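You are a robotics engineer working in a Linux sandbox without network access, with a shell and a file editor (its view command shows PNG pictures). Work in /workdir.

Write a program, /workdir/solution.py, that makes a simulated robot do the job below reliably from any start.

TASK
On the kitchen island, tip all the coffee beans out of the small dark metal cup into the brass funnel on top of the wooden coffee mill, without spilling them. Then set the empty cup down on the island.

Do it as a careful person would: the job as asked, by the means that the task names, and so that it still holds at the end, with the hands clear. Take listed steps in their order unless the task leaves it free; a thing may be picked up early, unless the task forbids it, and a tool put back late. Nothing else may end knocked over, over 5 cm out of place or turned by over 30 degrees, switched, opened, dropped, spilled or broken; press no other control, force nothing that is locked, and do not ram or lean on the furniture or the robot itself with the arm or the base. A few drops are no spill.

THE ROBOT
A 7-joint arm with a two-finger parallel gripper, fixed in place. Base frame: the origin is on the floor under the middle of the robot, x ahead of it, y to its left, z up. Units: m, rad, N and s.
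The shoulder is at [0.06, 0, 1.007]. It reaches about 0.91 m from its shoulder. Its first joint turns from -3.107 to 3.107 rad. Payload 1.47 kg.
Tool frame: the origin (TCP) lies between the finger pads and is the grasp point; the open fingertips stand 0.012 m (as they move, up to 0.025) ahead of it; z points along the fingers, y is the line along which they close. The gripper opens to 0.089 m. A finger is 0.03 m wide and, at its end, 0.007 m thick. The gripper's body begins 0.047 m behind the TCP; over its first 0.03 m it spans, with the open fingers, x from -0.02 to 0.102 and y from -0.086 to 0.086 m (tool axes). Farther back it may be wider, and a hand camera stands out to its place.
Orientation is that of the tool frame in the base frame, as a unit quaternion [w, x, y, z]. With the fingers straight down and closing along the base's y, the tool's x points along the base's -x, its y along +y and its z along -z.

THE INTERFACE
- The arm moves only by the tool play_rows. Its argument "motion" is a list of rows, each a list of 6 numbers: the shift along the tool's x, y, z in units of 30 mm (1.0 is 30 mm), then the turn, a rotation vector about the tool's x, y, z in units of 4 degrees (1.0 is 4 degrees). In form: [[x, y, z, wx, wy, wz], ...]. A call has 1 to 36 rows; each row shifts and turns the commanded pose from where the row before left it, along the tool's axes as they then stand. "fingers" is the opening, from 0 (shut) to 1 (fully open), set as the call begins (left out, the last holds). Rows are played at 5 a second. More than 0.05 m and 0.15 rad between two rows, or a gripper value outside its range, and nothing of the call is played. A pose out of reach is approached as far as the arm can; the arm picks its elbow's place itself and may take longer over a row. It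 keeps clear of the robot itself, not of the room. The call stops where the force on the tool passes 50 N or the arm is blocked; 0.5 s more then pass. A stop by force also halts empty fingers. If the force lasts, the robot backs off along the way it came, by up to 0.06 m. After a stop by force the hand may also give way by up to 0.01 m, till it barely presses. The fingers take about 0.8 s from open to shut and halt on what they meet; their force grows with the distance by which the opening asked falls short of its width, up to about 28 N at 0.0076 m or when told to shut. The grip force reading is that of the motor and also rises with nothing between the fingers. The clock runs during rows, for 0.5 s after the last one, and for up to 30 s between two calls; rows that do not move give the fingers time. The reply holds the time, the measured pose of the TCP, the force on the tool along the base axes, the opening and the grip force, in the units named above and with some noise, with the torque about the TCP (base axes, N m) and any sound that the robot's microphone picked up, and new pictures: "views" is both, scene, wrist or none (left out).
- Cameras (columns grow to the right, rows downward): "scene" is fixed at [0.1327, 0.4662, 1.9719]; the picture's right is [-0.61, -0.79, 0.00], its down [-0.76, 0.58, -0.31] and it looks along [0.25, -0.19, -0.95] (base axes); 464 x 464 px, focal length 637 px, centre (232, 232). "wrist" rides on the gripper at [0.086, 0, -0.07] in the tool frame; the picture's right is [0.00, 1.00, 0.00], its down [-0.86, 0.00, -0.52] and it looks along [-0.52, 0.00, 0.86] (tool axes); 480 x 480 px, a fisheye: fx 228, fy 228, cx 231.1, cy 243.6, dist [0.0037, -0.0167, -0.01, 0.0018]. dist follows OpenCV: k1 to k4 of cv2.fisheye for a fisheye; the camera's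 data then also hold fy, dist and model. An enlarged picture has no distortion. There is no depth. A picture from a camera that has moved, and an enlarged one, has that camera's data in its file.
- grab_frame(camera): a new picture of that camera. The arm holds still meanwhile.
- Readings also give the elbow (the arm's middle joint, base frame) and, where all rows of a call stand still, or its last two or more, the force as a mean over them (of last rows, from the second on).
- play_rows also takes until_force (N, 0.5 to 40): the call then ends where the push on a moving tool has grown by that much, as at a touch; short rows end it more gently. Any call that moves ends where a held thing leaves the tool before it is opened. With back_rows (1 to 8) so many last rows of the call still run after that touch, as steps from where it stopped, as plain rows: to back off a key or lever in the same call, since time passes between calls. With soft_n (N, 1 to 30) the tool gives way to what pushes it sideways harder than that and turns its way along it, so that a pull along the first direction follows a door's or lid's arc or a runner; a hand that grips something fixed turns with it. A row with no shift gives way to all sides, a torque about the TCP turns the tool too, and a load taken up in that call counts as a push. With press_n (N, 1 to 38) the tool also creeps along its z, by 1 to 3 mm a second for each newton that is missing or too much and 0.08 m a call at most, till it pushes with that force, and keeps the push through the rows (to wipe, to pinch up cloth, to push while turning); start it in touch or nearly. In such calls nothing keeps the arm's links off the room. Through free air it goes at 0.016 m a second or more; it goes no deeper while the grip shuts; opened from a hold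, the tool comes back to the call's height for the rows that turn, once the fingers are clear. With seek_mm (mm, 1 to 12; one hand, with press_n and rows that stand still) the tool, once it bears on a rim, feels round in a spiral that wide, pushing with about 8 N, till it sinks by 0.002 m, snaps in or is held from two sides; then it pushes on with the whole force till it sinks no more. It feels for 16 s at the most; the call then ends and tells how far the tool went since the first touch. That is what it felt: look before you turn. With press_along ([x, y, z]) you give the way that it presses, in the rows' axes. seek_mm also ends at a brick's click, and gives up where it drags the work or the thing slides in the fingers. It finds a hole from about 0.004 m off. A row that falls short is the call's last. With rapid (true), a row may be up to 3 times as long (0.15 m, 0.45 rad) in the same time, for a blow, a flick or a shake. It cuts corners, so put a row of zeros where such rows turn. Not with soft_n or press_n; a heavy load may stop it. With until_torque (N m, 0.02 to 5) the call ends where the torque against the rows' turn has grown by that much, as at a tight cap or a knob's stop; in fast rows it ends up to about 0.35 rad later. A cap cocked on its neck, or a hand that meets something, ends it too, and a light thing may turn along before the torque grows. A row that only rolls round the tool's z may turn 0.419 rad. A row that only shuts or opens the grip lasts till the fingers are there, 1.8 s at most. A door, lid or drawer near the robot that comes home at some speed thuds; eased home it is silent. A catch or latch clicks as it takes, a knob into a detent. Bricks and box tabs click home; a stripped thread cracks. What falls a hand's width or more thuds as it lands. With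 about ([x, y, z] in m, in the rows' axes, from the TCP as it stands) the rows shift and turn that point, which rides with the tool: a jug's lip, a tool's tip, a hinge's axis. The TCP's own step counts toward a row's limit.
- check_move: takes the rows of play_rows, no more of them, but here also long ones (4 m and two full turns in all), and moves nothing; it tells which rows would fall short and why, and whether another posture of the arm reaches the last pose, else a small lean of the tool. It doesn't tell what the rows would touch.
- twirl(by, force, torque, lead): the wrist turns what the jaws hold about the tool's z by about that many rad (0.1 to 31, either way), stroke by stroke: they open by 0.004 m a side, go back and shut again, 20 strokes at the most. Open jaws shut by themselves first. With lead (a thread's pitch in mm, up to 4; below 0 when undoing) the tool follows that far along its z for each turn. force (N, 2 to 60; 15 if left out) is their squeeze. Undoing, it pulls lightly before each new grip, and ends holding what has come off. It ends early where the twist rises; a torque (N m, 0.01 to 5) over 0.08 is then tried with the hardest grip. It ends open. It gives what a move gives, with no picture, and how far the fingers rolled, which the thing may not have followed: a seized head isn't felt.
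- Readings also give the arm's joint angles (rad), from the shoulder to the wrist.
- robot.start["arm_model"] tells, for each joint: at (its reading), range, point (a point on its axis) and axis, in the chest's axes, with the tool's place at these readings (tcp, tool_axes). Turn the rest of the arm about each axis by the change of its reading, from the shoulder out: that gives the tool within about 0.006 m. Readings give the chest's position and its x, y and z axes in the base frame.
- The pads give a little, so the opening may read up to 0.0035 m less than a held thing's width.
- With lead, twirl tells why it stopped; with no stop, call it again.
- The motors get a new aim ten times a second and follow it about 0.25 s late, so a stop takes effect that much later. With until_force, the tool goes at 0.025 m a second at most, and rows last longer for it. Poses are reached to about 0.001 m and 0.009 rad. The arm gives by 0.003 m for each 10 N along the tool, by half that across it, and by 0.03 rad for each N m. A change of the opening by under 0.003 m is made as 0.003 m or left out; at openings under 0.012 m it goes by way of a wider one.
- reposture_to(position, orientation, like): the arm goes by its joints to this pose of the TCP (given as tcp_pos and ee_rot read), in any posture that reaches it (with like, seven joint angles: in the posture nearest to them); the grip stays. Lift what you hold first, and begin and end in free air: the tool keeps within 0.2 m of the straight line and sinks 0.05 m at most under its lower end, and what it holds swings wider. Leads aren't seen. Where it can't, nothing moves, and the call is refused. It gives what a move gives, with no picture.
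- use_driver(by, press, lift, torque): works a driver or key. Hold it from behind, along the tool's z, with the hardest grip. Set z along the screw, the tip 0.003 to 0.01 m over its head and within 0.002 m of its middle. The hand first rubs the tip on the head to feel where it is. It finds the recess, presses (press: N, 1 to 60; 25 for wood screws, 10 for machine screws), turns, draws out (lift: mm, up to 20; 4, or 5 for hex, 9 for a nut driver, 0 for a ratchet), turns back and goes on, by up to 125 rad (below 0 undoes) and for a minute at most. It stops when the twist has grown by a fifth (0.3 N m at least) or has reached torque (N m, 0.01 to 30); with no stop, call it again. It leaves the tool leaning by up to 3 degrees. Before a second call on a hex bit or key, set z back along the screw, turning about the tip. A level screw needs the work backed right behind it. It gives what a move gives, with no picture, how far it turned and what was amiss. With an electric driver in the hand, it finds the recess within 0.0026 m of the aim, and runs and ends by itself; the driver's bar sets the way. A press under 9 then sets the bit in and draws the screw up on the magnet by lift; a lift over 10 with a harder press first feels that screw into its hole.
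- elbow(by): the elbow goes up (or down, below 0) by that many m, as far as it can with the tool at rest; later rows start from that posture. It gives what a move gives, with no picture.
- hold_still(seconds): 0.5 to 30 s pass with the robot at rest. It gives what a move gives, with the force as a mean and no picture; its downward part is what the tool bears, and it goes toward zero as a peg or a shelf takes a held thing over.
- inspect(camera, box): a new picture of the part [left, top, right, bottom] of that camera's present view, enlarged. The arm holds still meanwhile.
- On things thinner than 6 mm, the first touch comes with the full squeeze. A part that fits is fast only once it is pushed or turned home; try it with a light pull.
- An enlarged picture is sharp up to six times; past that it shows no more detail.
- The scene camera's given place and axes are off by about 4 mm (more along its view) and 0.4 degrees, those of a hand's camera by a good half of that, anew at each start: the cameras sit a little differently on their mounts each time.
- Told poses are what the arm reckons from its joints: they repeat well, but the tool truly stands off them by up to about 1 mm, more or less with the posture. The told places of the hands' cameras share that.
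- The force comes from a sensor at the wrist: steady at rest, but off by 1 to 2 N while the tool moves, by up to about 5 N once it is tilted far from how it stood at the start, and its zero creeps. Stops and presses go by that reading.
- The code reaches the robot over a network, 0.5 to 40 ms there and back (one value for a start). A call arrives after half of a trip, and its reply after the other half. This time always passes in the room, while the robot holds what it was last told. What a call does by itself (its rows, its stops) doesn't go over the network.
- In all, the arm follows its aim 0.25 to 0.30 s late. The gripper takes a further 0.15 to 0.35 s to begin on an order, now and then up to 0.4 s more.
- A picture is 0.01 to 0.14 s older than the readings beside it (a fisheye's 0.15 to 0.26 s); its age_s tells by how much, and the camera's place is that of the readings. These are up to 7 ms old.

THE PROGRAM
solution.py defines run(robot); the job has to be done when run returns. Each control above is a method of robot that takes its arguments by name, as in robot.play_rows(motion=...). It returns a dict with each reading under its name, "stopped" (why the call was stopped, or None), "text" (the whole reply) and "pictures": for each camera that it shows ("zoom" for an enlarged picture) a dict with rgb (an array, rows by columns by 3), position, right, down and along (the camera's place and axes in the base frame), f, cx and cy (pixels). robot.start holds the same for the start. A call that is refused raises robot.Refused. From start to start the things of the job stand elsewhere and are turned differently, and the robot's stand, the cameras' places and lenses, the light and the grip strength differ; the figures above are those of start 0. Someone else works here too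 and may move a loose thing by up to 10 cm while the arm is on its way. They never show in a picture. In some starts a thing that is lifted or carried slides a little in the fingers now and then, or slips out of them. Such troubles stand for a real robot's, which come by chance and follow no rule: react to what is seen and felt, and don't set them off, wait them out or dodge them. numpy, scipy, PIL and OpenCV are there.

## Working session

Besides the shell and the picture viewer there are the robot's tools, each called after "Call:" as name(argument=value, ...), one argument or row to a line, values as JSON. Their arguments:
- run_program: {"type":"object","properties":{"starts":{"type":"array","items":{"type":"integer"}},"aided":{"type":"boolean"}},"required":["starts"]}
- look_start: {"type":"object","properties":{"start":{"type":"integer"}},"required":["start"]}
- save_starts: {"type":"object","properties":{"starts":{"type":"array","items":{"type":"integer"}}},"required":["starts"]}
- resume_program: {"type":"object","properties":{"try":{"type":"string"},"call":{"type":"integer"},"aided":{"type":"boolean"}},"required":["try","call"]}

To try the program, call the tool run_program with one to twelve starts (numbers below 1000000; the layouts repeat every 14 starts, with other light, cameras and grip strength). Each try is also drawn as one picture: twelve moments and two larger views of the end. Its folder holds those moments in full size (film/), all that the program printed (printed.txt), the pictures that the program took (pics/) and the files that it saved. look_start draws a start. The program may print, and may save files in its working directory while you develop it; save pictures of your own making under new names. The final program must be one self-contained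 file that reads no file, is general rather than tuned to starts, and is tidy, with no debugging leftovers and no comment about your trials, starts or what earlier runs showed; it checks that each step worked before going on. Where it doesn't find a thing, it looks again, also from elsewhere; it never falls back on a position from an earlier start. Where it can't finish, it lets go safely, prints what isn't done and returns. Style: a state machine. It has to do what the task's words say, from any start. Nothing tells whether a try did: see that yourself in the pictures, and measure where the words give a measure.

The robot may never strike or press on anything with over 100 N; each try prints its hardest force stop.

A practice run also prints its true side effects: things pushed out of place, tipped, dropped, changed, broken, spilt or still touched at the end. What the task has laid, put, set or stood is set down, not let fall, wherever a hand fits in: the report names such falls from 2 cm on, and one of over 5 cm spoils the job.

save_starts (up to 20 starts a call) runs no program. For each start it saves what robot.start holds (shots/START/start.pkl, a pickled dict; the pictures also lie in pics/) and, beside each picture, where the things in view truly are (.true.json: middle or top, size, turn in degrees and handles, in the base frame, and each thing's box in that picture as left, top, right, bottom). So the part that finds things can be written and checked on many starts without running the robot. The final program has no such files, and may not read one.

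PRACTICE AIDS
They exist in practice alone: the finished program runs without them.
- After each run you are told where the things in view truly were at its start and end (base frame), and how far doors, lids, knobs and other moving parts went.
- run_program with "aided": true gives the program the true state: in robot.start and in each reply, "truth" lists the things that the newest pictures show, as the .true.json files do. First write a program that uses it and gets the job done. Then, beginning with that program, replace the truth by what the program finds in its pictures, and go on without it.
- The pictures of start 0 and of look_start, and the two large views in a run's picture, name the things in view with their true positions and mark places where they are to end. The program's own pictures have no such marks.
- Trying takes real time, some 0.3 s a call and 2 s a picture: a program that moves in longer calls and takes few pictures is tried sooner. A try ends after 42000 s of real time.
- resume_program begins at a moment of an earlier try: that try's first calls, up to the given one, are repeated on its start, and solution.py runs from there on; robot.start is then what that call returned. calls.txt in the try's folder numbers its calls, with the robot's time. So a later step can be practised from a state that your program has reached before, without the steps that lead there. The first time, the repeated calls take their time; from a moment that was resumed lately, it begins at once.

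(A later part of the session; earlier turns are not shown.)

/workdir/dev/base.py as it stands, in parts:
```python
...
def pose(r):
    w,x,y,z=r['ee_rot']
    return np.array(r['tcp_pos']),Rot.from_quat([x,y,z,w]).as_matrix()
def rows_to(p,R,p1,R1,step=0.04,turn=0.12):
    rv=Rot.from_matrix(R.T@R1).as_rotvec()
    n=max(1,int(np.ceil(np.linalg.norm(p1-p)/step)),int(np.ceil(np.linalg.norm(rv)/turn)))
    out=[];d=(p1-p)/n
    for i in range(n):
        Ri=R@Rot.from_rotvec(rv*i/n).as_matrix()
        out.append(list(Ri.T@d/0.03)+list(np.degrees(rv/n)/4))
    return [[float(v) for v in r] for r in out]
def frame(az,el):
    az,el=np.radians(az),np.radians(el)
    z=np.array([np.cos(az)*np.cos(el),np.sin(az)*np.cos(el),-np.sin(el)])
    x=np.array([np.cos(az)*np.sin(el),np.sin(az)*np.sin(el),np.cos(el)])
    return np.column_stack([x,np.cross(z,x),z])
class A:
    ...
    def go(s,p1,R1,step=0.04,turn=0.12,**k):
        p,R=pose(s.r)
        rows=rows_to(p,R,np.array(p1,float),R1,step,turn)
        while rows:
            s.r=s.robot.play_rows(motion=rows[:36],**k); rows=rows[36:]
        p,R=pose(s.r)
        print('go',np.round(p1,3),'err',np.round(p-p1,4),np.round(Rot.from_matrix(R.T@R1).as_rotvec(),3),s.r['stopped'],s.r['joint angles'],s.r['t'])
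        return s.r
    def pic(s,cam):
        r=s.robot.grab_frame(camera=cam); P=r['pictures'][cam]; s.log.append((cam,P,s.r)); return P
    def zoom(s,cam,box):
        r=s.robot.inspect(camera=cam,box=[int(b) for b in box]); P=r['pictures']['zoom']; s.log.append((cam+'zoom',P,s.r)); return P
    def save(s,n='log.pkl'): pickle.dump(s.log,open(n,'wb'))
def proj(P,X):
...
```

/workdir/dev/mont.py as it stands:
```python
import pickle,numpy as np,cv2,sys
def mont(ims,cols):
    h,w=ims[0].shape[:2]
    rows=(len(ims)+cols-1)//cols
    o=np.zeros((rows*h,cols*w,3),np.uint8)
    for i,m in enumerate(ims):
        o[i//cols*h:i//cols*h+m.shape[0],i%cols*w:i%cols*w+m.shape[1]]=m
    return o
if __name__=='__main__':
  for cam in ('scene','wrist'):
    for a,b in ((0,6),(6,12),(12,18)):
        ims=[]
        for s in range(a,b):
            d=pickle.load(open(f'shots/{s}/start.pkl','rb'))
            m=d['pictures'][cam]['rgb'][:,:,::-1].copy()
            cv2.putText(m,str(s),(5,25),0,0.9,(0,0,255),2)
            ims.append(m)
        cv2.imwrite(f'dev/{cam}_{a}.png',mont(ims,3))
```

```bash
cd /workdir; ls runs/003_start0 runs/003_start0/pics runs/003_start0/film; cat runs/003_start0/calls.txt | cut -c1-200; cat > dev/showlog.py <<'E'
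import sys,glob,cv2
sys.path.insert(0,'dev')
from mont import mont
d=sys.argv[1]; a=int(sys.argv[2]); b=int(sys.argv[3]); cols=int(sys.argv[4]) if len(sys.argv)>4 else 3
fs=sorted(glob.glob(d+'/pics/*.png'))[a:b]
ims=[]
for f in fs:
    m=cv2.resize(cv2.imread(f),(480,480)); cv2.putText(m,f.split('/')[-1][:-4],(5,20),0,0.6,(0,0,255),2); ims.append(m)
cv2.imwrite('dev/m.png',mont(ims,cols))
E
python3 dev/showlog.py runs/003_start0 2 14 4
```

```text
runs/003_start0:
calls.txt
film
film.png
log.pkl
pics
printed.txt
solution.py

runs/003_start0/film:
00_0s.png
01_0s.png
02_4s.png
03_4s.png
04_4s.png
05_6s.png
06_6s.png
07_7s.png
08_7s.png
09_7s.png
10_7s.png
11_7s.png

runs/003_start0/pics:
000_scene.json
000_scene.png
000_wrist.json
000_wrist.png
001_zoom.json
001_zoom.png
002_zoom.json
002_zoom.png
005_wrist.json
005_wrist.png
006_zoom.json
006_zoom.png
007_zoom.json
007_zoom.png
008_scene.json
008_scene.png
010_wrist.json
010_wrist.png
011_zoom.json
011_zoom.png
012_scene.json
012_scene.png
014_wrist.json
014_wrist.png
015_zoom.json
015_zoom.png
016_scene.json
016_scene.png
1 0.0 s inspect
2 0.1 s inspect
3 0.1 s check_move
4 4.1 s play_rows
5 4.1 s grab_frame
6 4.1 s inspect
7 4.2 s inspect
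8 4.2 s grab_frame
9 5.8 s play_rows
10 5.9 s grab_frame
11 5.9 s inspect
12 6.0 s grab_frame
13 7.3 s play_rows
14 7.4 s grab_frame
15 7.4 s inspect
16 7.4 s grab_frame
```

View /workdir/dev/m.png

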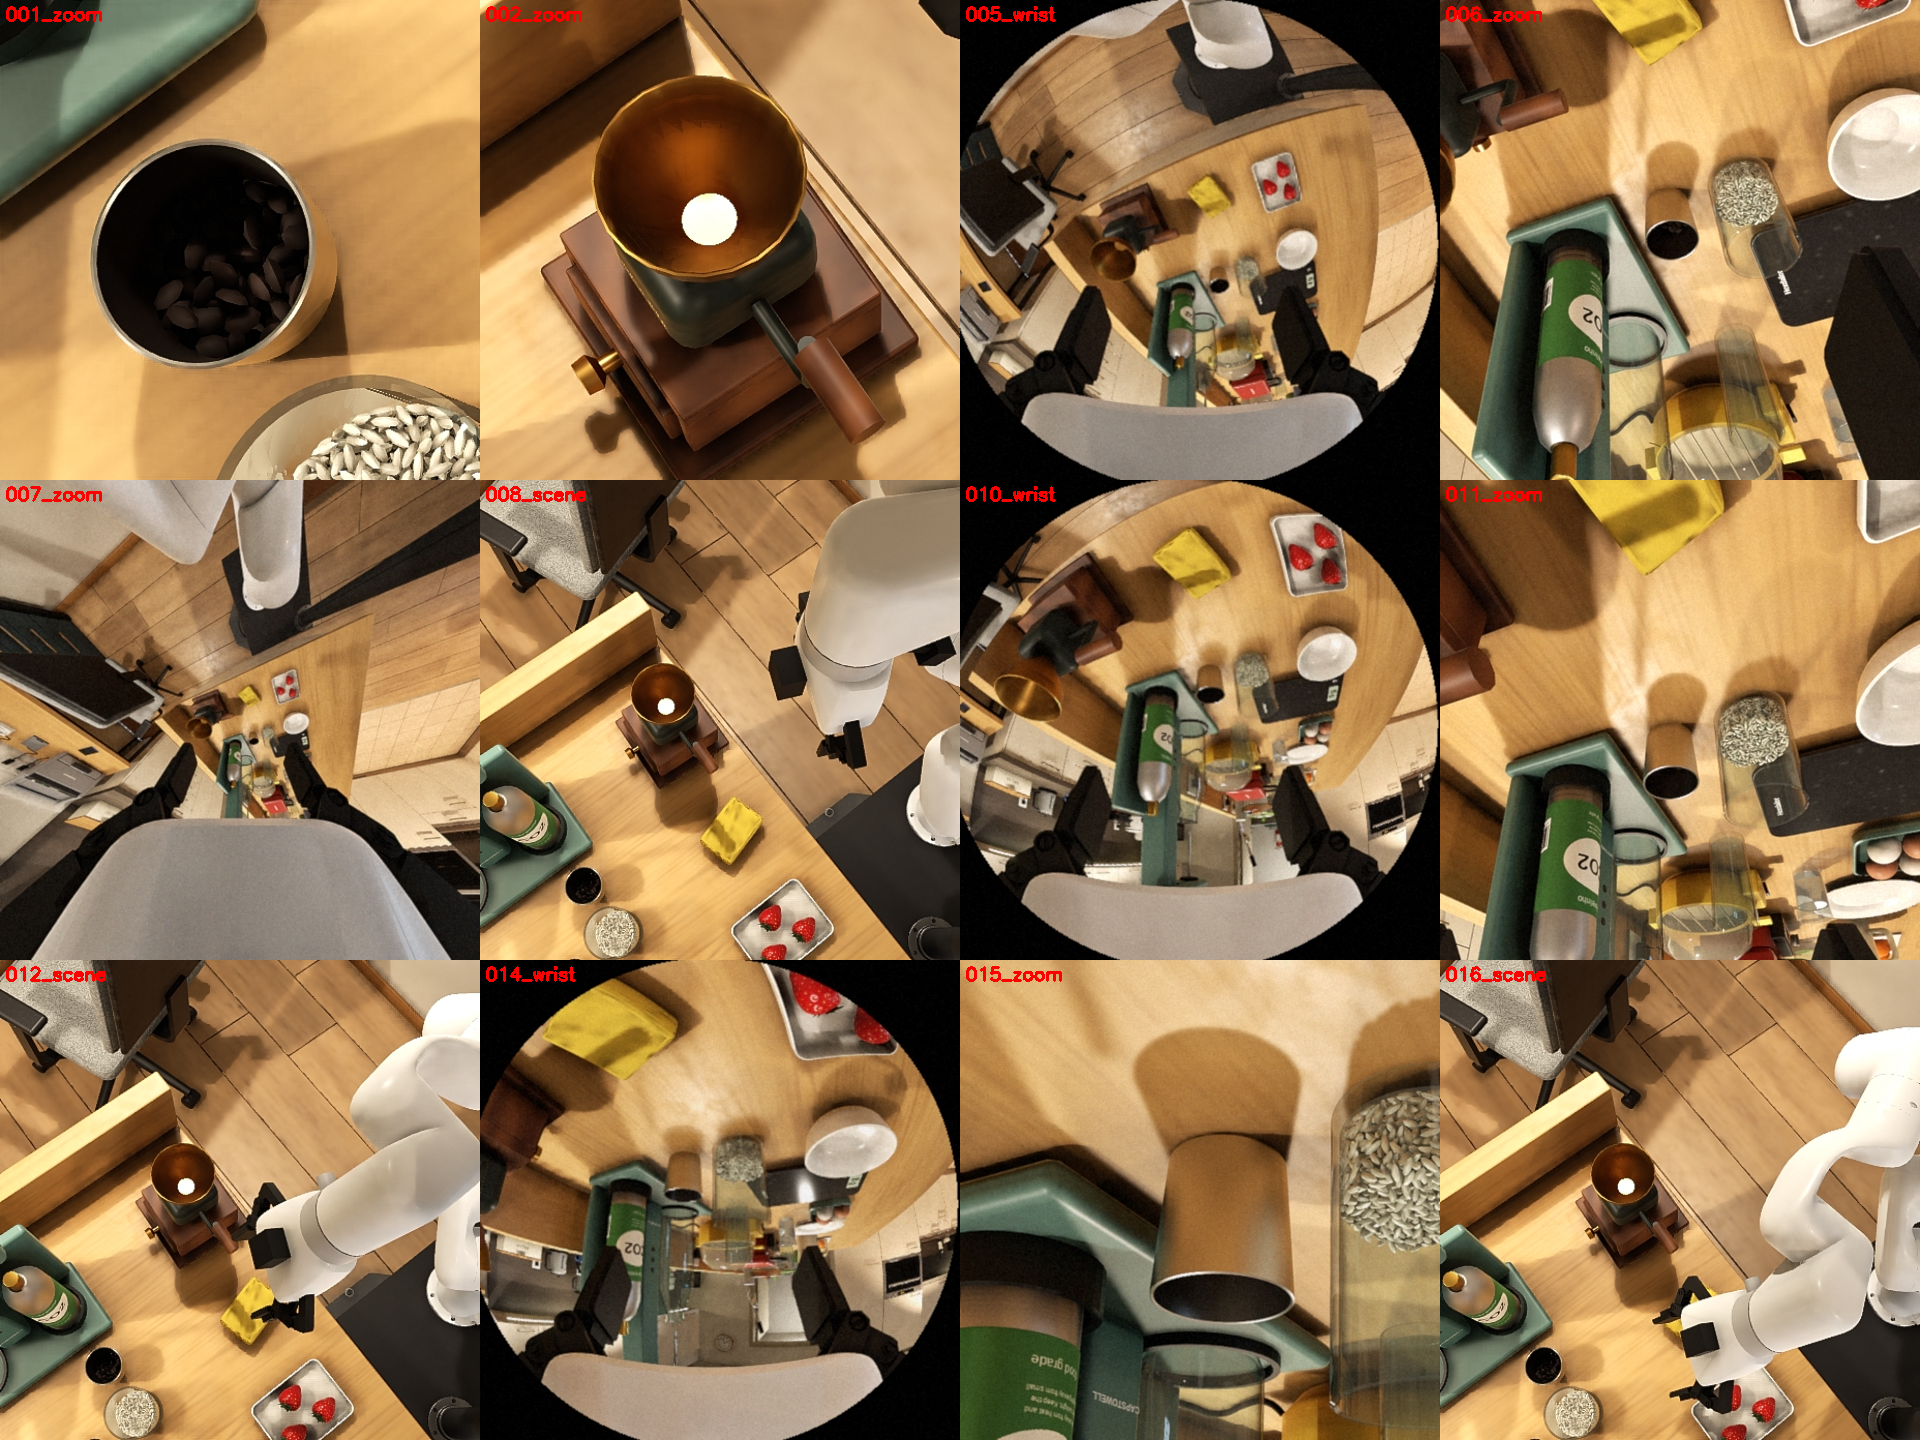

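```bash
cd /workdir; cat > dev/ex2.py <<'E'
def run(robot):
    a=A(robot)
    S=robot.start['pictures']['scene']
    P0=np.array([0.52,0.16,1.22])
    al=(P0-np.array([0.1,0,0])-S['position']); al/=np.linalg.norm(al)
    z=np.array([0.95,0.3,0.0]); z-=al*(z@al); z/=np.linalg.norm(z)
    a.go([0.4,0.12,1.25],frame(190,90))
    for k,x in enumerate([al,np.cross(al,z),-al]):
        R=np.column_stack([x,np.cross(z,x),z])
        print(robot.check_move(motion=rows_to(*pose(a.r),P0,R,1,1))['text'])
        try:
            q=Rot.from_matrix(R).as_quat()
            a.r=robot.reposture_to(position=list(P0),orientation=[q[3],q[0],q[1],q[2]])
            print(a.r['text'])
        except robot.Refused as e: print('refused',e)
        u=proj(S,P0-0.11*z)
        a.pic('scene')
        a.zoom('scene',[u[0]-120,u[1]-120,u[0]+120,u[1]+120])
        if k!=1:
            a.r=robot.play_rows(motion=[[0]*6]*5,fingers=0.62)
            a.zoom('scene',[u[0]-120,u[1]-120,u[0]+120,u[1]+120])
            a.r=robot.play_rows(motion=[[0]*6]*5,fingers=1)
    a.save()
E
cat dev/base.py dev/ex2.py > solution.py
```

```text
(no output)
```

Call:
run_program(
  starts=[0],
)

```text
start 0: the program crashed; ended at 6 s after 5 calls; force stops 0; side effects: none; picture: runs/004_start0/film.png
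truly, at the start (base frame, m): bean cup middle [0.314, 0.579, 0.93], turned -83.0 degrees; coffee mill middle [0.442, 0.328, 0.998], turned 177.0 degrees; mill crank middle [0.348, 0.333, 1.053], turned to -0.0 degrees (shut 0.0, open 360.0)
truly, at the end (base frame, m): bean cup middle [0.314, 0.579, 0.93], turned -83.0 degrees; coffee mill middle [0.442, 0.328, 0.998], turned 177.0 degrees; mill crank middle [0.348, 0.333, 1.053], turned to -0.0 degrees (shut 0.0, open 360.0); mill drawer middle [0.443, 0.349, 0.931], slid to 0.0 (shut 0.0, open 0.075); sponge middle [0.25, 0.35, 0.916]
truly, parts that move: mill crank turns from 0 (shut) to 360 (open) degrees: -0 at the start, -0 to -0 on the way, -0 at the end; mill drawer slides from 0 (shut) to 75 (open) mm: 0 at the start, 0 to 0 on the way, 0 at the end
go [0.4  0.12 1.25] err [-0.0002 -0.0004 -0.0003] [ 0.003 -0.008  0.002] None [0.597, -0.209, -0.204, 1.415, -0.04, 1.936, -2.936] 1.4
every row is in reach
t: 5.6
tcp_pos: [0.5199, 0.16, 1.2198]
ee_rot: [0.771, -0.269, 0.576, -0.026]
force: [-0.9, 3.3, -0.6]
torque: [0.11, -0.06, -0.49]
grip_width: 0.0887
finger_force: 0.2
joint angles: [-0.129, -0.648, 0.389, 2.499, 2.847, 0.578, 0.049]
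elbow: [-0.074, 0.038, 1.27]
chest position: [-0.0001, -0.0, 1.0071]
chest axes: [[1.0, 0.0, 0.0], [0.0, 1.0, 0.0], [0.0, 0.0, 1.0]]
Traceback (most recent call last):
  File "solution.py", line 59, in run
    a.zoom('scene',[u[0]-120,u[1]-120,u[0]+120,u[1]+120])
    ~~~~~~^^^^^^^^^^^^^^^^^^^^^^^^^^^^^^^^^^^^^^^^^^^^^^^
  File "solution.py", line 32, in zoom
    r=s.robot.inspect(camera=cam,box=[int(b) for b in box]); P=r['pictures']['zoom']; s.log.append((cam+'zoom',P,s.r)); return P
Refused: -18 is not a number from 0 to 464
```

```bash
cd /workdir; sed -i 's/box=\[int(b) for b in box\]/box=[int(np.clip(b,0,464 if cam=="scene" else 480)) for b in box]/' dev/base.py
sed -i 's/P0=np.array(\[0.52,0.16,1.22\])/P0=np.array([0.45,0.42,1.38])/; s/z=np.array(\[0.95,0.3,0.0\])/z=np.array([0.7,0.7,0.0])/; s/P0-np.array(\[0.1,0,0\])/P0-np.array([0.07,0.07,0])/; /frame(190,90)/d; s/120/125/g' dev/ex2.py; cat dev/base.py dev/ex2.py > solution.py
```

```text
(no output)
```

Call:
run_program(
  starts=[7],
  aided=true,
)

```text
start 7: the program ran to its end; ended at 9 s after 18 calls; force stops 0; side effects: none; picture: runs/005_start7/film.png
truly, at the start (base frame, m): bean cup middle [0.198, 0.545, 0.93], turned 111.0 degrees; coffee mill middle [0.49, 0.513, 0.998], turned 162.0 degrees
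truly, at the end (base frame, m): bean cup middle [0.198, 0.545, 0.93], turned 111.0 degrees; coffee mill middle [0.49, 0.513, 0.998], turned 162.0 degrees
every row is in reach
refused it found no way there; nothing moved
would fall short: row 2, 3 (row 2: joint 7 at its end (1 is at the shoulder); short by 0.004 m and 0.017 rad; another posture of the arm reaches the last pose)
refused it found no way there; nothing moved
every row is in reach
refused it found no way there; nothing moved
```

```bash
cd /workdir; cat > dev/ex2.py <<'E'
def run(robot):
    a=A(robot)
    S=robot.start['pictures']['scene']
    P0=np.array([0.45,0.42,1.38])
    al=(P0-np.array([0.07,0.07,0])-S['position']); al/=np.linalg.norm(al)
    z=np.array([0.7,0.7,0.0]); z-=al*(z@al); z/=np.linalg.norm(z)
    for k,x in enumerate([al,np.cross(al,z),-al]):
        R=np.column_stack([x,np.cross(z,x),z])
        if k==1 and 'short' in robot.check_move(motion=rows_to(*pose(a.r),P0,R,1,1))['text']:
            x=-x;R=np.column_stack([x,np.cross(z,x),z])
        a.go(P0,R)
        u=proj(S,P0-0.11*z)
        a.pic('scene')
        a.zoom('scene',[u[0]-125,u[1]-125,u[0]+125,u[1]+125])
        a.r=robot.play_rows(motion=[[0]*6]*5,fingers=0.62)
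        a.zoom('scene',[u[0]-125,u[1]-125,u[0]+125,u[1]+125])
        a.r=robot.play_rows(motion=[[0]*6]*5,fingers=1)
    a.save()
E
cat dev/base.py dev/ex2.py > solution.py
```

```text
(no output)
```

Call:
run_program(
  starts=[7],
  aided=true,
)

```text
start 7: the program ran to its end; ended at 23 s after 19 calls; force stops 0; side effects: none; picture: runs/006_start7/film.png
truly, at the start (base frame, m): bean cup middle [0.198, 0.545, 0.93], turned 111.0 degrees; coffee mill middle [0.49, 0.513, 0.998], turned 162.0 degrees
truly, at the end (base frame, m): bean cup middle [0.198, 0.545, 0.93], turned 111.0 degrees; coffee mill middle [0.49, 0.513, 0.998], turned 162.0 degrees; soda maker head middle [0.422, 0.767, 1.328], slid to 0.0005 (shut 0.0, open 0.131); mill crank middle [0.4, 0.542, 1.053], turned to -0.0 degrees (shut 0.0, open 360.0); fizz key middle [0.426, 0.845, 1.35], slid to -0.0 (shut 0.0, open 0.003); gas cylinder middle [0.43, 0.688, 1.047], turned -90.0 degrees
truly, parts that move: soda maker head slides from 0 (shut) to 131 (open) mm: 0.5 at the start, 0.5 to 0.5 on the way, 0.5 at the end; mill crank turns from 0 (shut) to 360 (open) degrees: -0 at the start, -0 to -0 on the way, -0 at the end; fizz key slides from 0 (shut) to 3 (open) mm: -0 at the start, -0 to -0 on the way, -0 at the end
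go [0.45 0.42 1.38] err [ 0.     -0.0001 -0.0001] [ 0.001 -0.001  0.002] None [1.361, -0.312, -0.517, 1.883, -0.955, 0.15, -2.485] 3.5
go [0.45 0.42 1.38] err [ 0.0001  0.0004 -0.0001] [ 0.001 -0.002 -0.006] None [1.056, -0.283, -0.26, 1.922, -0.691, 0.075, -1.093] 11.2
go [0.45 0.42 1.38] err [0.0003 0.     0.0006] [ 0.005 -0.001  0.003] None [0.681, -0.283, 0.096, 1.96, -0.284, 0.033, 0.157] 18.8
```

```bash
cd /workdir; cat > dev/grip.py <<'E'
import sys;sys.path.insert(0,'dev')
from base import *
from mont import mont
import cv2
L=pickle.load(open('runs/006_start7/log.pkl','rb'))
L=[l for l in L if l[0]=='scenezoom']
ims=[]
for i in (2,3,4,5):
    _,P,r=L[i];p,R=pose(r)
    ax=0 if i in(2,3) else 1
    zz,aa=np.meshgrid(np.arange(-0.34,0.04,0.0005),np.arange(0.13,-0.13,-0.0005))
    X=p+zz[...,None]*R[:,2]+aa[...,None]*R[:,ax]
    u=proj(P,X).astype(np.float32)
    m=cv2.remap(P['rgb'][...,::-1],u[...,0],u[...,1],cv2.INTER_CUBIC)
    m=(255*(m/255.)**0.7).astype(np.uint8)
    for z in np.arange(-0.32,0.03,0.02):
        c=int(round((z+0.34)/0.0005));m[::4,c]=(255,0,0);cv2.putText(m,'%d'%round(z*100),(c-10,12),0,0.4,(0,0,255))
    for z in np.arange(-0.12,0.13,0.02):
        c=int(round((0.13-z)/0.0005));m[c,::4]=(255,0,0);cv2.putText(m,'%d'%round(z*100),(2,c),0,0.4,(0,0,255))
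    ims.append(m)
cv2.imwrite('dev/m.png',mont(ims,2))
E
python3 dev/grip.py
```

```text
(no output)
```

View /workdir/dev/m.png

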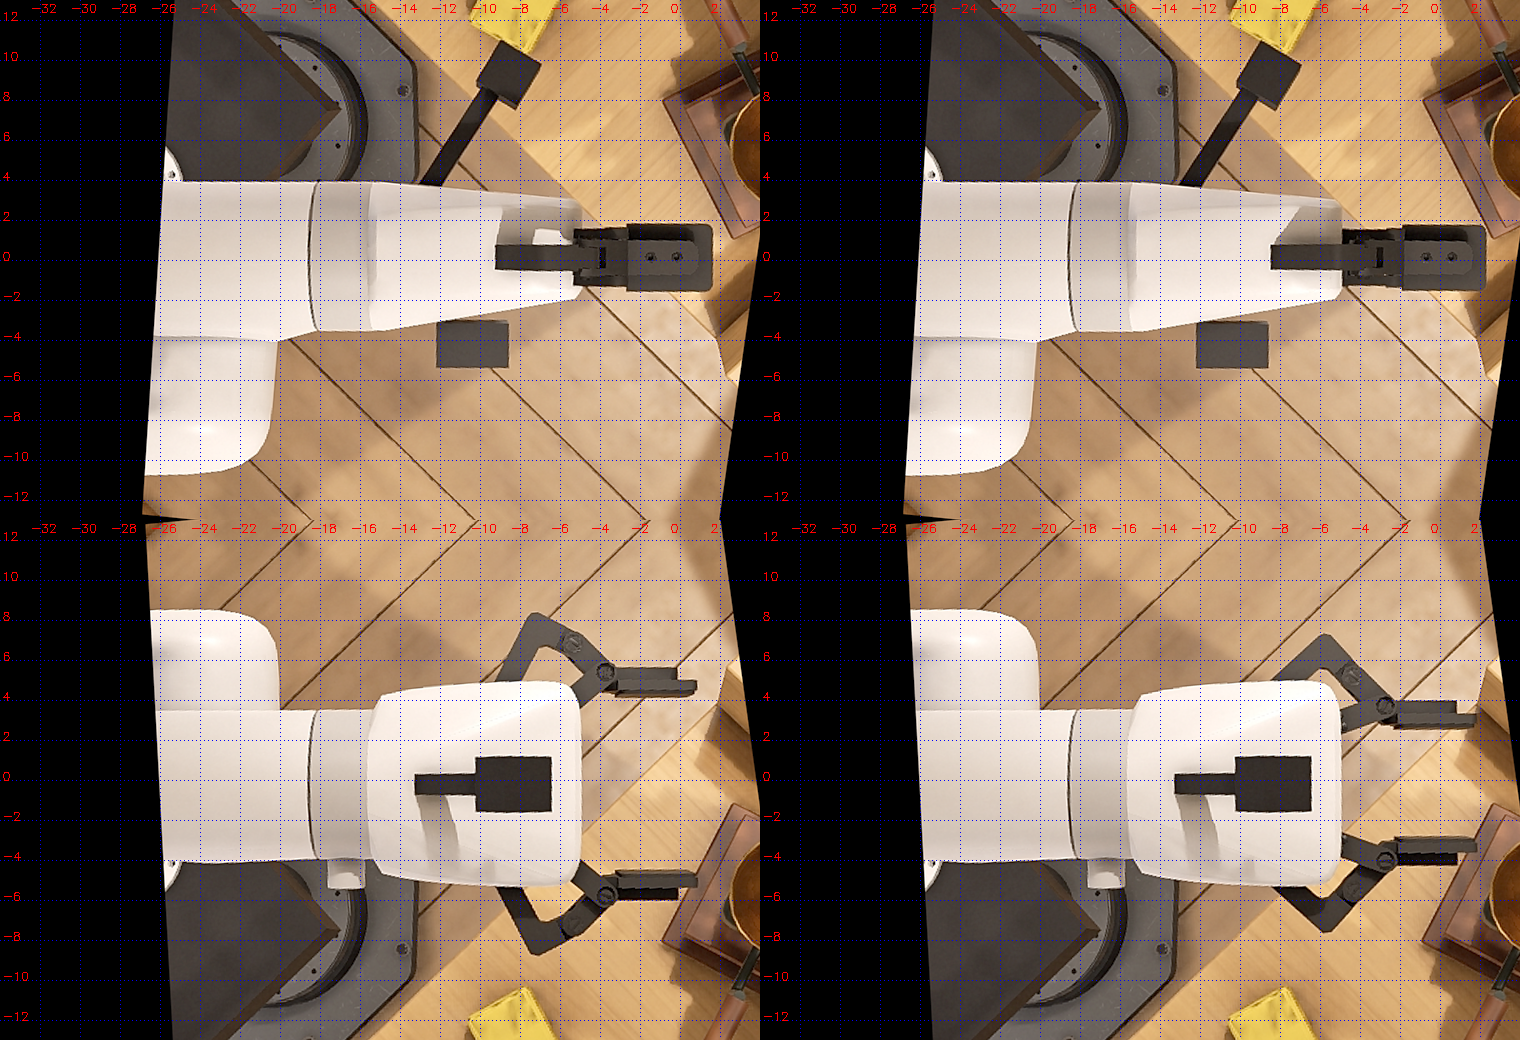

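```bash
cd /workdir; cat >> dev/base.py <<'E'
def ray(P,u):
    u=np.asarray(u,float)
    x=(u[...,0]-P['cx'])/P['f'];y=(u[...,1]-P['cy'])/P.get('fy',P['f'])
    if P.get('model')=='fisheye':
        rd=np.hypot(x,y)+1e-12;t=rd.copy();k=P['dist']
        for _ in range(8): t=rd/(1+k[0]*t**2+k[1]*t**4+k[2]*t**6+k[3]*t**8)
        x,y,z=x/rd*np.sin(t),y/rd*np.sin(t),np.cos(t)
    else: z=np.ones_like(x)
    d=x[...,None]*P['right']+y[...,None]*P['down']+z[...,None]*P['along']
    return d/np.linalg.norm(d,axis=-1,keepdims=True)
def onz(P,u,z):
    d=ray(P,u); return P['position']+d*((z-P['position'][2])/d[...,2:3])
E
cat > dev/meas.py <<'E'
import sys;sys.path.insert(0,'dev')
from base import *
from mont import mont
import cv2
L=pickle.load(open('runs/003_start0/log.pkl','rb'))
print([l[0] for l in L])
def ring(c,r,z,n=60):
    t=np.linspace(0,2*np.pi,n);return np.stack([c[0]+r*np.cos(t),c[1]+r*np.sin(t),z+0*t],1)
P=L[1][1];s=464/480
print('funnel',onz(P,np.array([[115,177],[327,177],[221,76],[221,281]])*s,1.096),onz(P,np.array([[202,219],[257,219]])*s,1.05))
P=L[0][1]
print('cup',onz(P,np.array([[91,253],[316,253],[204,139],[204,367]])*s,0.96))
ims=[]
for i in (3,6,7,9,10):
    P=L[i][1];m=cv2.resize(P['rgb'][...,::-1],None,fx=1.5,fy=1.5,interpolation=cv2.INTER_CUBIC)
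    for c,r,z in [((0.314,0.579),.028,.96),((0.314,0.579),.025,.9),((.23,.58),.037,1.01),((.23,.58),.037,.9),((.442,.328),.046,1.096),((.442,.328),.013,1.045),((.085,.565),.058,.952)]:
        for u in proj(P,ring(c,r,z,40)): cv2.circle(m,(int((u[0]+.5)*1.5),int((u[1]+.5)*1.5)),1,(255,0,0),-1)
    ims.append(m)
cv2.imwrite('dev/m.png',mont([ims[0],ims[1],ims[2],ims[4]],2))
E
python3 dev/meas.py
```

```text
['scenezoom', 'scenezoom', 'wrist', 'wristzoom', 'wristzoom', 'scene', 'wrist', 'wristzoom', 'scene', 'wrist', 'wristzoom', 'scene']
funnel [[0.46718971 0.36842665 1.096     ]
 [0.41221007 0.29639218 1.096     ]
 [0.47760003 0.30504508 1.096     ]
 [0.40186747 0.35972485 1.096     ]] [[0.44474514 0.34385403 1.05      ]
 [0.42982741 0.32430878 1.05      ]]
cup [[0.32938386 0.60784575 0.96      ]
 [0.29512797 0.56296359 0.96      ]
 [0.3355767  0.56971553 0.96      ]
 [0.28919008 0.60062302 0.96      ]]
```

View /workdir/dev/m.png

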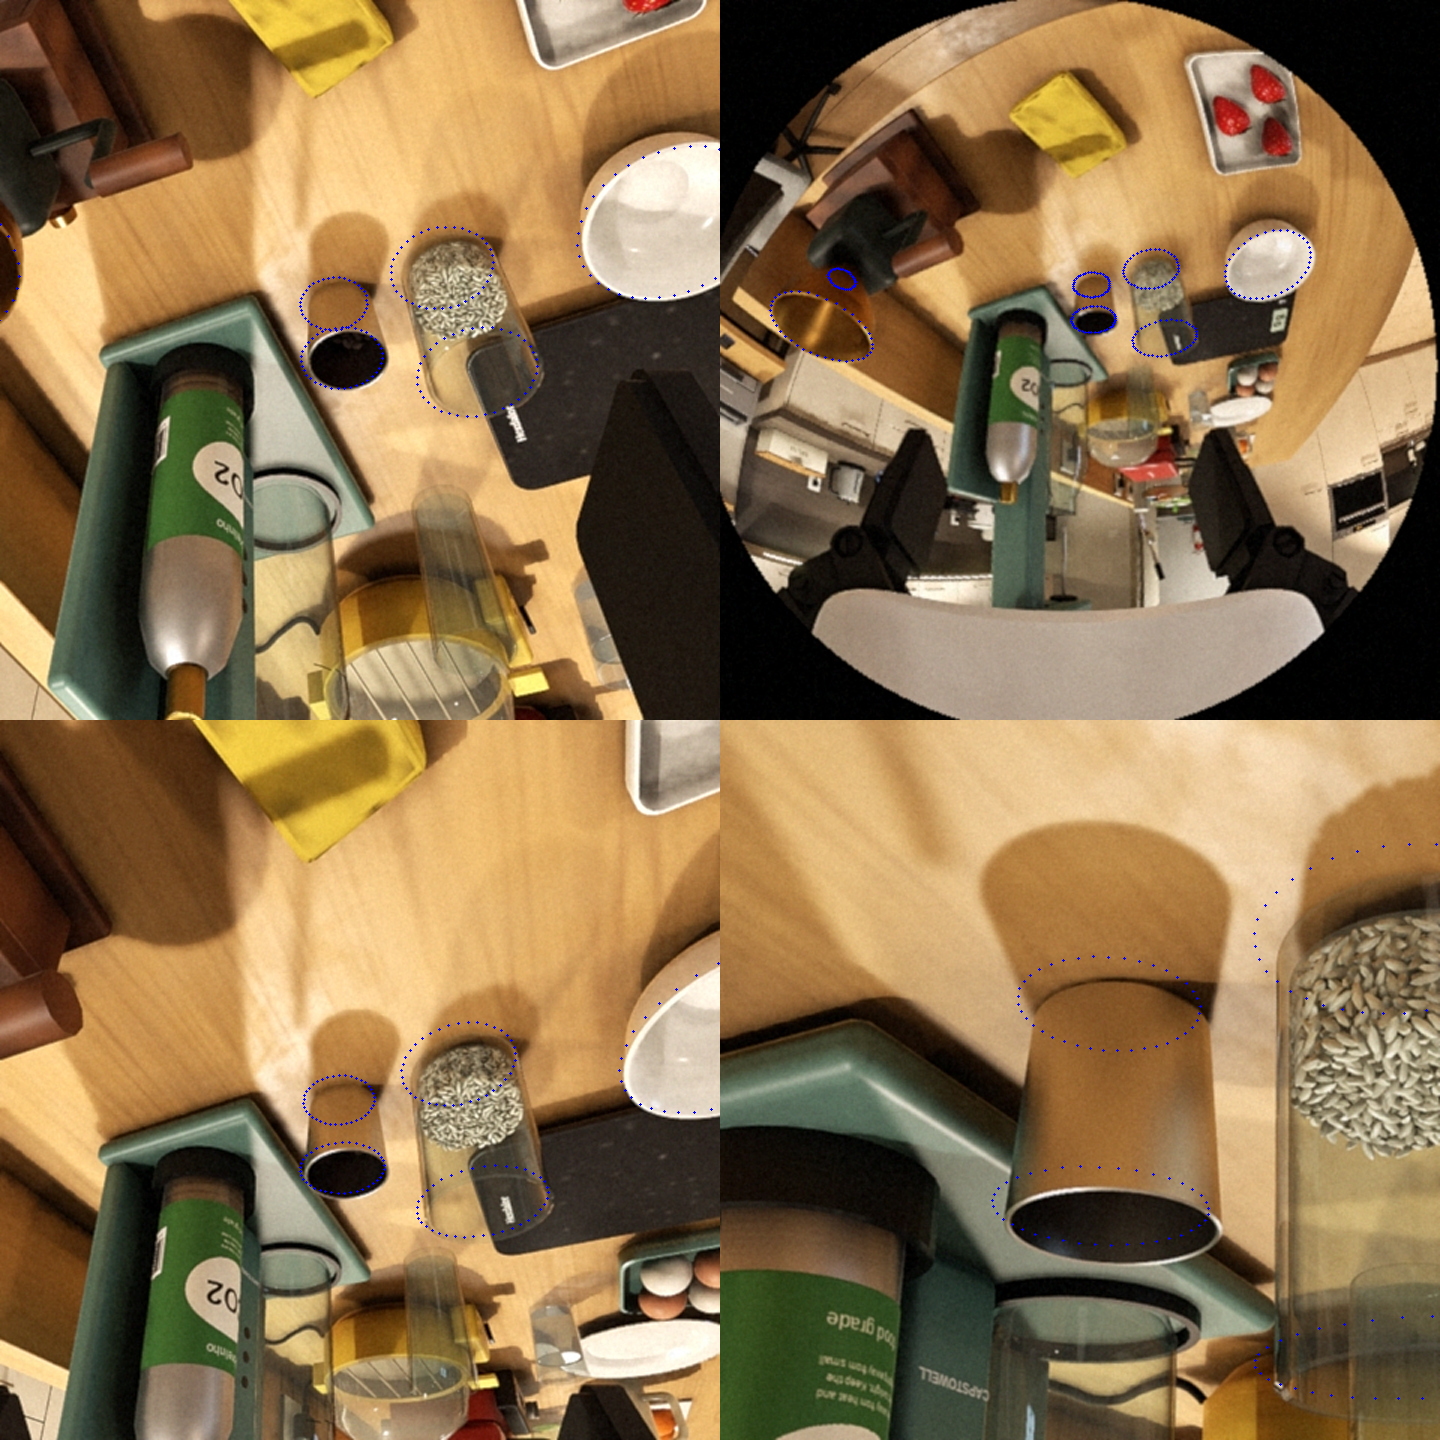

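```bash
cd /workdir; cat >> dev/base.py <<'E'
def chain(p,R,poses,step=0.04,turn=0.12):
    rows=[]
    for p1,R1 in poses:
        rows+=rows_to(p,R,p1,R1,step,turn);p,R=p1,R1
    return rows
def rz(a): return Rot.from_euler('z',a,degrees=True).as_matrix()
E
cat > dev/ex3.py <<'E'
def run(robot):
    a=A(robot)
    T=robot.start['truth']
    cup=np.array(T['bean cup']['centre']);mill=np.array(T['coffee mill']['centre'])
    S=robot.start['pictures']['scene']
    u=proj(S,cup); a.zoom('scene',[u[0]-39,u[1]-39,u[0]+39,u[1]+39])
    az=np.degrees(np.arctan2(cup[1],cup[0]-0.06))
    e=70;hg=0.045
    Rg=frame(az+180,e)@np.diag([-1,-1,1.])   # points to the robot, camera on the far side
    Rg=frame(az+180,e)
    Rg=frame(az,e)@np.diag([-1,-1,1.])
    G=np.array([cup[0],cup[1],0.9+hg])
    a.go(G+[0,0,0.25],Rg)
    a.go(G-0.06*Rg[:,2],Rg,fingers=0.9)
    a.go(G,Rg,step=0.01,until_force=8)
    a.r=robot.play_rows(motion=[[0]*6]*2,fingers=0);print(a.r['text'])
    a.pic('wrist')
    a.go(G+[0,0,0.25],Rg,step=0.02);print(a.r['text'])
    a.r=robot.hold_still(seconds=1);print(a.r['force'])
    a.pic('wrist')
    paz=np.degrees(np.arctan2(mill[1],mill[0]-0.06))+PAZ
    R0=rz(paz-az)@Rg
    d=np.array([np.cos(np.radians(paz)),np.sin(np.radians(paz)),0])
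    lip=R0.T@(0.028*d+[0,0,0.06-hg])
    def at(th):
        R=Rot.from_rotvec(np.cross([0,0,1],d)*np.radians(th)).as_matrix()@R0
        h=np.interp(th,[0,60,85,130],[0.08,0.024,0.012,0.016])
        L=np.array([mill[0],mill[1],1.096+h])-0.018*d
        return L-R@lip,R
    rows=chain(*pose(a.r),[at(t) for t in range(0,131,10)],1,1)
    print(robot.check_move(motion=rows)['text'])
    a.go(*at(0),step=0.02,turn=0.08)
    for th in (20,40,60): a.go(*at(th),step=0.02,turn=0.08)
    u=proj(S,[mill[0],mill[1],1.096])
    for th in range(70,131,10):
        a.go(*at(th),turn=0.02)
        a.r=robot.hold_still(seconds=1);print(th,a.r['force'],a.r['text'].split('\n')[-1])
        a.pic('wrist')
        a.zoom('scene',[u[0]-60,u[1]-60,u[0]+60,u[1]+60])
    for th in (90,60,30,0): a.go(*at(th))
    a.go(G+[0,0,0.25],Rg)
    a.zoom('scene',[u[0]-60,u[1]-60,u[0]+60,u[1]+60])
    a.go(G+[0,0,0.02],Rg)
    a.go(G-[0,0,0.01],Rg,step=0.005,until_force=3)
    a.r=robot.play_rows(motion=[[0]*6]*2,fingers=1)
    a.go(G+[0,0,0.2],Rg)
    a.pic('wrist')
    a.save()
PAZ=0
E
sed -i 's/^    Rg=frame(az,e)@np.diag(\[-1,-1,1.\])$/    az+=180;Rg=frame(az,e)@np.diag([-1,-1,1.])/; s/^PAZ=0/PAZ=180/' dev/ex3.py
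cat dev/base.py dev/ex3.py > solution.py; python3 - <<'E'
import sys;sys.path.insert(0,'dev')
from base import *
print((frame(255,70)@np.diag([-1,-1,1.])).round(2))
E
```

```text
[[ 0.24  0.97 -0.09]
 [ 0.91 -0.26 -0.33]
 [-0.34 -0.   -0.94]]
```

Call:
run_program(
  starts=[2],
  aided=true,
)

```text
start 2: the program crashed; ended at 0 s after 0 calls; force stops 0; side effects: none; picture: runs/007_start2/film.png
truly, at the start (base frame, m): bean cup middle [0.552, 0.206, 0.93], turned -55.0 degrees; coffee mill middle [0.573, 0.041, 0.998], turned 53.0 degrees
truly, at the end (base frame, m): bean cup middle [0.552, 0.206, 0.93], turned -55.0 degrees; coffee mill middle [0.573, 0.041, 0.998], turned 53.0 degrees
Traceback (most recent call last):
  File "solution.py", line 63, in run
    cup=np.array(T['bean cup']['centre']);mill=np.array(T['coffee mill']['centre'])
                 ~^^^^^^^^^^^^
TypeError: list indices must be integers or slices, not str
```

```bash
cd /workdir; sed -i "s/T=robot.start\['truth'\]/T={t['name']:t for t in robot.start['truth']}/" dev/ex3.py; cat dev/base.py dev/ex3.py > solution.py
```

```text
(no output)
```

Call:
run_program(
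  starts=[2],
  aided=true,
)

```text
start 2: the program ran to its end; ended at 222 s after 77 calls; force stops 0; side effects: none; picture: runs/008_start2/film.png
truly, at the start (base frame, m): bean cup middle [0.552, 0.206, 0.93], turned -55.0 degrees; coffee mill middle [0.573, 0.041, 0.998], turned 53.0 degrees
truly, at the end (base frame, m): bean cup middle [0.552, 0.206, 0.93], turned -55.0 degrees; coffee mill middle [0.573, 0.041, 0.998], turned 53.0 degrees; mill crank middle [0.63, 0.116, 1.053], turned to -0.0 degrees (shut 0.0, open 360.0); mill drawer middle [0.59, 0.028, 0.931], slid to 0.0 (shut 0.0, open 0.075); sponge middle [0.46, 0.177, 0.916]
truly, parts that move: mill crank turns from 0 (shut) to 360 (open) degrees: -0 at the start, -0 to -0 on the way, -0 at the end; mill drawer slides from 0 (shut) to 75 (open) mm: 0 at the start, 0 to 0 on the way, 0 at the end
xes: [[1.0, 0.0, 0.0], [0.0, 1.0, 0.0], [0.0, 0.0, 1.0]]
go [0.611 0.044 1.135] err [-0.2139 -0.0323  0.1512] [-1.036  0.849  1.863] None [-2.407, -1.049, 0.403, 1.059, 1.073, 2.69, 3.065] 64.6
80 [0.1, -0.1, -0.1] chest axes: [[1.0, 0.0, 0.0], [0.0, 1.0, 0.0], [0.0, 0.0, 1.0]]
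go [0.606 0.044 1.136] err [-0.2093 -0.0319  0.1502] [-1.212  0.949  1.792] None [-2.407, -1.049, 0.403, 1.059, 1.073, 2.69, 3.065] 92.3
90 [-0.1, -0.1, -0.2] chest axes: [[1.0, 0.0, 0.0], [0.0, 1.0, 0.0], [0.0, 0.0, 1.0]]
go [0.601 0.043 1.14 ] err [-0.2042 -0.0315  0.1471] [-1.386  1.047  1.707] None [-2.407, -1.049, 0.403, 1.059, 1.073, 2.69, 3.065] 120.5
100 [0.0, -0.1, -0.3] chest axes: [[1.0, 0.0, 0.0], [0.0, 1.0, 0.0], [0.0, 0.0, 1.0]]
go [0.595 0.043 1.142] err [-0.1988 -0.0311  0.1449] [-1.559  1.14   1.61 ] None [-2.407, -1.049, 0.403, 1.059, 1.073, 2.69, 3.065] 149.6
110 [0.1, -0.1, -0.3] chest axes: [[1.0, 0.0, 0.0], [0.0, 1.0, 0.0], [0.0, 0.0, 1.0]]
go [0.59  0.042 1.143] err [-0.1933 -0.0307  0.1437] [-1.724  1.232  1.495] None [-2.407, -1.049, 0.403, 1.059, 1.073, 2.69, 3.065] 179.5
120 [0.0, 0.0, -0.3] chest axes: [[1.0, 0.0, 0.0], [0.0, 1.0, 0.0], [0.0, 0.0, 1.0]]
go [0.584 0.042 1.143] err [-0.1879 -0.0302  0.1435] [-1.888  1.318  1.367] None [-2.407, -1.049, 0.403, 1.059, 1.073, 2.69, 3.065] 210.2
130 [0.1, 0.1, -0.4] chest axes: [[1.0, 0.0, 0.0], [0.0, 1.0, 0.0], [0.0, 0.0, 1.0]]
go [0.606 0.044 1.136] err [-0.2093 -0.0319  0.1502] [-1.212  0.949  1.792] None [-2.407, -1.049, 0.403, 1.059, 1.073, 2.69, 3.065] 212.5
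go [0.618 0.045 1.137] err [-0.2212 -0.0329  0.1499] [-0.681  0.641  1.968] None [-2.407, -1.049, 0.403, 1.059, 1.073, 2.69, 3.065] 213.3
go [0.623 0.045 1.149] err [-0.226  -0.0333  0.1376] [-0.145  0.317  2.03 ] None [-2.407, -1.049, 0.403, 1.059, 1.073, 2.69, 3.065] 214.1
go [0.619 0.045 1.161] err [-0.2223 -0.033   0.1256] [ 0.383 -0.014  1.984] None [-2.407, -1.049, 0.403, 1.059, 1.073, 2.69, 3.065] 214.8
go [0.552 0.206 1.195] err [-0.1554 -0.1943  0.0916] [ 0.296 -0.061  1.682] None [-2.407, -1.049, 0.403, 1.059, 1.073, 2.69, 3.065] 215.6
go [0.552 0.206 0.965] err [-0.1554 -0.1943  0.3216] [ 0.296 -0.06   1.685] None [-2.407, -1.049, 0.403, 1.059, 1.073, 2.69, 3.065] 216.4
go [0.552 0.206 0.935] err [-0.1575 -0.1912  0.3482] [ 0.291 -0.064  1.665] None [-2.402, -1.065, 0.394, 1.079, 1.063, 2.693, 3.068] 218.9
go [0.552 0.206 1.145] err [-0.1577 -0.191   0.1384] [ 0.296 -0.055  1.665] None [-2.398, -1.068, 0.391, 1.08, 1.059, 2.69, 3.067] 221.7
```

```bash
cd /workdir; cat >> dev/base.py <<'E'
class Kin:
    def __init__(s,start):
        m=start['arm_model'];C=np.array(start['chest axes']).T;c=np.array(start['chest position'])
        s.at=np.array(m['at']);s.rng=np.array(m['range'])
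        s.pt=np.array(m['point'])@C.T+c;s.ax=np.array(m['axis'])@C.T
        s.ax/=np.linalg.norm(s.ax,axis=1,keepdims=True)
        s.tcp=C@m['tcp']+c;s.R=Rot.from_matrix(C@np.array(m['tool_axes']).T).as_matrix()
    def fk(s,q):
        R=np.eye(3);t=np.zeros(3);P=np.zeros((7,3));A=np.zeros((7,3))
        Rs=Rot.from_rotvec(s.ax*(np.asarray(q)-s.at)[:,None]).as_matrix()
        for i in range(7):
            P[i]=R@s.pt[i]+t;A[i]=R@s.ax[i]
            R=R@Rs[i];t=P[i]-R@s.pt[i]
        return R@s.tcp+t,R@s.R,P,A
    def ik(s,q,p1,R1,W=np.ones(7),it=20):
        q=np.array(q,float)
        for _ in range(it):
            p,R,P,A=s.fk(q)
            e=np.r_[p1-p,Rot.from_matrix(R1@R.T).as_rotvec()]
            if np.abs(e).max()<1e-4: break
            J=np.vstack([np.cross(A,p-P).T,A.T])*W
            q+=W*(J.T@np.linalg.solve(J@J.T+1e-5*np.eye(6),e))
        return q
E
cat > dev/k1.py <<'E'
import sys;sys.path.insert(0,'dev')
from base import *
np.set_printoptions(precision=3,suppress=True)
st=pickle.load(open('shots/0/start.pkl','rb'));K=Kin(st)
p,R,P,A=K.fk(np.zeros(7));print(p,R,P,A,sep='\n')
for run,s in (('003_start0',0),('006_start7',7)):
    st=pickle.load(open(f'shots/{s}/start.pkl','rb'));K=Kin(st)
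    L=pickle.load(open(f'runs/{run}/log.pkl','rb'))
    prev=st
    for l in L:
        r=l[2]
        if np.abs(np.array(r['joint angles'])-prev['joint angles']).max()<0.05: continue
        p,R=pose(prev);p1,R1=pose(r);q=prev['joint angles']
        rv=Rot.from_matrix(R.T@R1).as_rotvec()
        for f in np.linspace(0,1,60): q=K.ik(q,p+f*(p1-p),R@Rot.from_rotvec(rv*f).as_matrix())
        print('pred',q,'\nreal',np.array(r['joint angles']),K.fk(r['joint angles'])[0]-p1)
        prev=r
E
python3 dev/k1.py; head -c 1500 runs/008_start2/printed.txt
```

```text
[-0.041 -0.     1.889]
[[-1.  0.  0.]
 [-0. -1.  0.]
 [ 0.  0.  1.]]
[[ 0.06   0.     1.007]
 [ 0.06   0.     1.007]
 [ 0.06   0.     1.3  ]
 [ 0.112 -0.     1.3  ]
 [ 0.035  0.     1.643]
 [ 0.035  0.     1.643]
 [-0.041 -0.     1.74 ]]
[[ 0.  0.  1.]
 [-0.  1.  0.]
 [-0. -0.  1.]
 [-0.  1.  0.]
 [ 0.  0.  1.]
 [-0.  1. -0.]
 [ 0.  0.  1.]]
pred [ 0.832 -0.015  0.086  0.807  0.001  2.348 -3.381] 
real [-0.202  0.38   2.     0.744 -0.583  2.477 -2.951] [-0.  0.  0.]
pred [-0.634  1.062  2.505  2.033 -0.944  1.594 -2.492] 
real [-0.684  1.031  2.505  2.039 -0.908  1.553 -2.517] [-0.  0.  0.]
pred [-0.667  1.05   2.306  2.445 -1.257  1.106 -2.179] 
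real [-0.665  1.052  2.306  2.445 -1.26   1.107 -2.178] [-0.  0.  0.]
pred [ 1.389 -0.317 -0.538  1.882 -0.979  0.156 -2.468] 
real [ 1.361 -0.312 -0.517  1.883 -0.955  0.15  -2.485] [ 0.001 -0.     0.   ]
pred [ 1.026 -0.281 -0.234  1.925 -0.663  0.072 -1.114] 
real [ 1.056 -0.283 -0.26   1.922 -0.691  0.075 -1.093] [-0.     0.     0.001]
pred [ 0.689 -0.282  0.085  1.96  -0.298  0.032  0.168] 
real [ 0.681 -0.283  0.096  1.96  -0.284  0.033  0.157] [-0.001  0.001  0.   ]
go [0.552 0.206 1.195] err [-0.1556 -0.196   0.0937] [ 0.297 -0.057  1.691] None [-2.412, -1.04, 0.405, 1.047, 1.075, 2.688, 3.058] 2.6
go [0.571 0.214 1.001] err [-0.1733 -0.202   0.2862] [ 0.296 -0.06   1.685] None [-2.409, -1.044, 0.405, 1.049, 1.08, 2.69, 3.074] 3.9
go [0.552 0.206 0.945] err [-0.1555 -0.1943  0.3415] [ 0.296 -0.061  1.682] None [-2.407, -1.049, 0.403, 1.059, 1.073, 2.69, 3.065] 5.4
t: 7.6
tcp_pos: [0.3966, 0.0117, 1.2866]
ee_rot: [0.017, 0.49, 0.867, -0.086]
force: [0.0, -0.2, 0.0]
mean force: [0.01, -0.19, -0.11]
torque: [0.04, -0.01, 0.01]
grip_width: 0.0
finger_force: 22.8
joint angles: [-2.407, -1.049, 0.403, 1.059, 1.073, 2.69, 3.065]
elbow: [0.244, 0.1389, 1.1951]
joints allow a turn about the tool's z of: [0.0, -6.283]
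chest position: [-0.0001, -0.0002, 1.0069]
chest axes: [[1.0, 0.0, 0.0], [0.0, 1.0, 0.0], [0.0, 0.0, 1.0]]
go [0.552 0.206 1.195] err [-0.1554 -0.1943  0.0916] [ 0.296 -0.061  1.682] None [-2.407, -1.049, 0.403, 1.059, 1.073, 2.69, 3.065] 8.4
t: 8.4
tcp_pos: [0.3966, 0.0117, 1.2866]
ee_rot: [0.017, 0.49, 0.867, -0.086]
force: [0.0, -0.1, -0.2]
torque: [0.02, -0.01, 0.01]
grip_width: 0.0
finger_force: 22.5
joint angles: [-2.407, -1.049, 0.403, 1.059, 1.073, 2.69, 3.065]
elbow: [0.244, 0.1389, 1.1951]
out of reach, approached as far as the arm can: row 1 (row 1: the arm would meet the robot's body; short by 0.018 m and 0.122 rad)
joints allow a turn about the tool's z of: [0.0, -6.283]
chest position: [-0.0001, -0.0002, 1.0069]
chest 
```

```bash
cd /workdir; python3 - <<'E'
s=open('dev/ex3.py').read()
s=s.replace("    a.go(G+[0,0,0.25],Rg)\n    a.go(G-0.06","""    K=Kin(robot.start)
    q=K.ik([np.radians(az-180),0.3,0,1.3,0,1.6,0],G+[0,0,0.25],Rg,it=100);print(q)
    q0=np.array(a.r['joint angles'])
    rows=chain(*pose(a.r),[K.fk(q0+(q-q0)*f)[:2] for f in np.linspace(0,1,30)[1:]])
    while rows: a.r=robot.play_rows(motion=rows[:36]);rows=rows[36:]
    a.go(G+[0,0,0.25],Rg)
    a.go(G-0.06""")
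s=s.replace(";print(a.r['text'])",";print(a.r['grip_width'],a.r['finger_force'],a.r['force'])")
s=s.replace("a.r['text'].split('\\n')[-1]","[k for k in a.r if 'sound' in k or 'hear' in k]")
open('dev/ex3.py','w').write(s)
E
cat dev/base.py dev/ex3.py > solution.py
```

```text
(no output)
```

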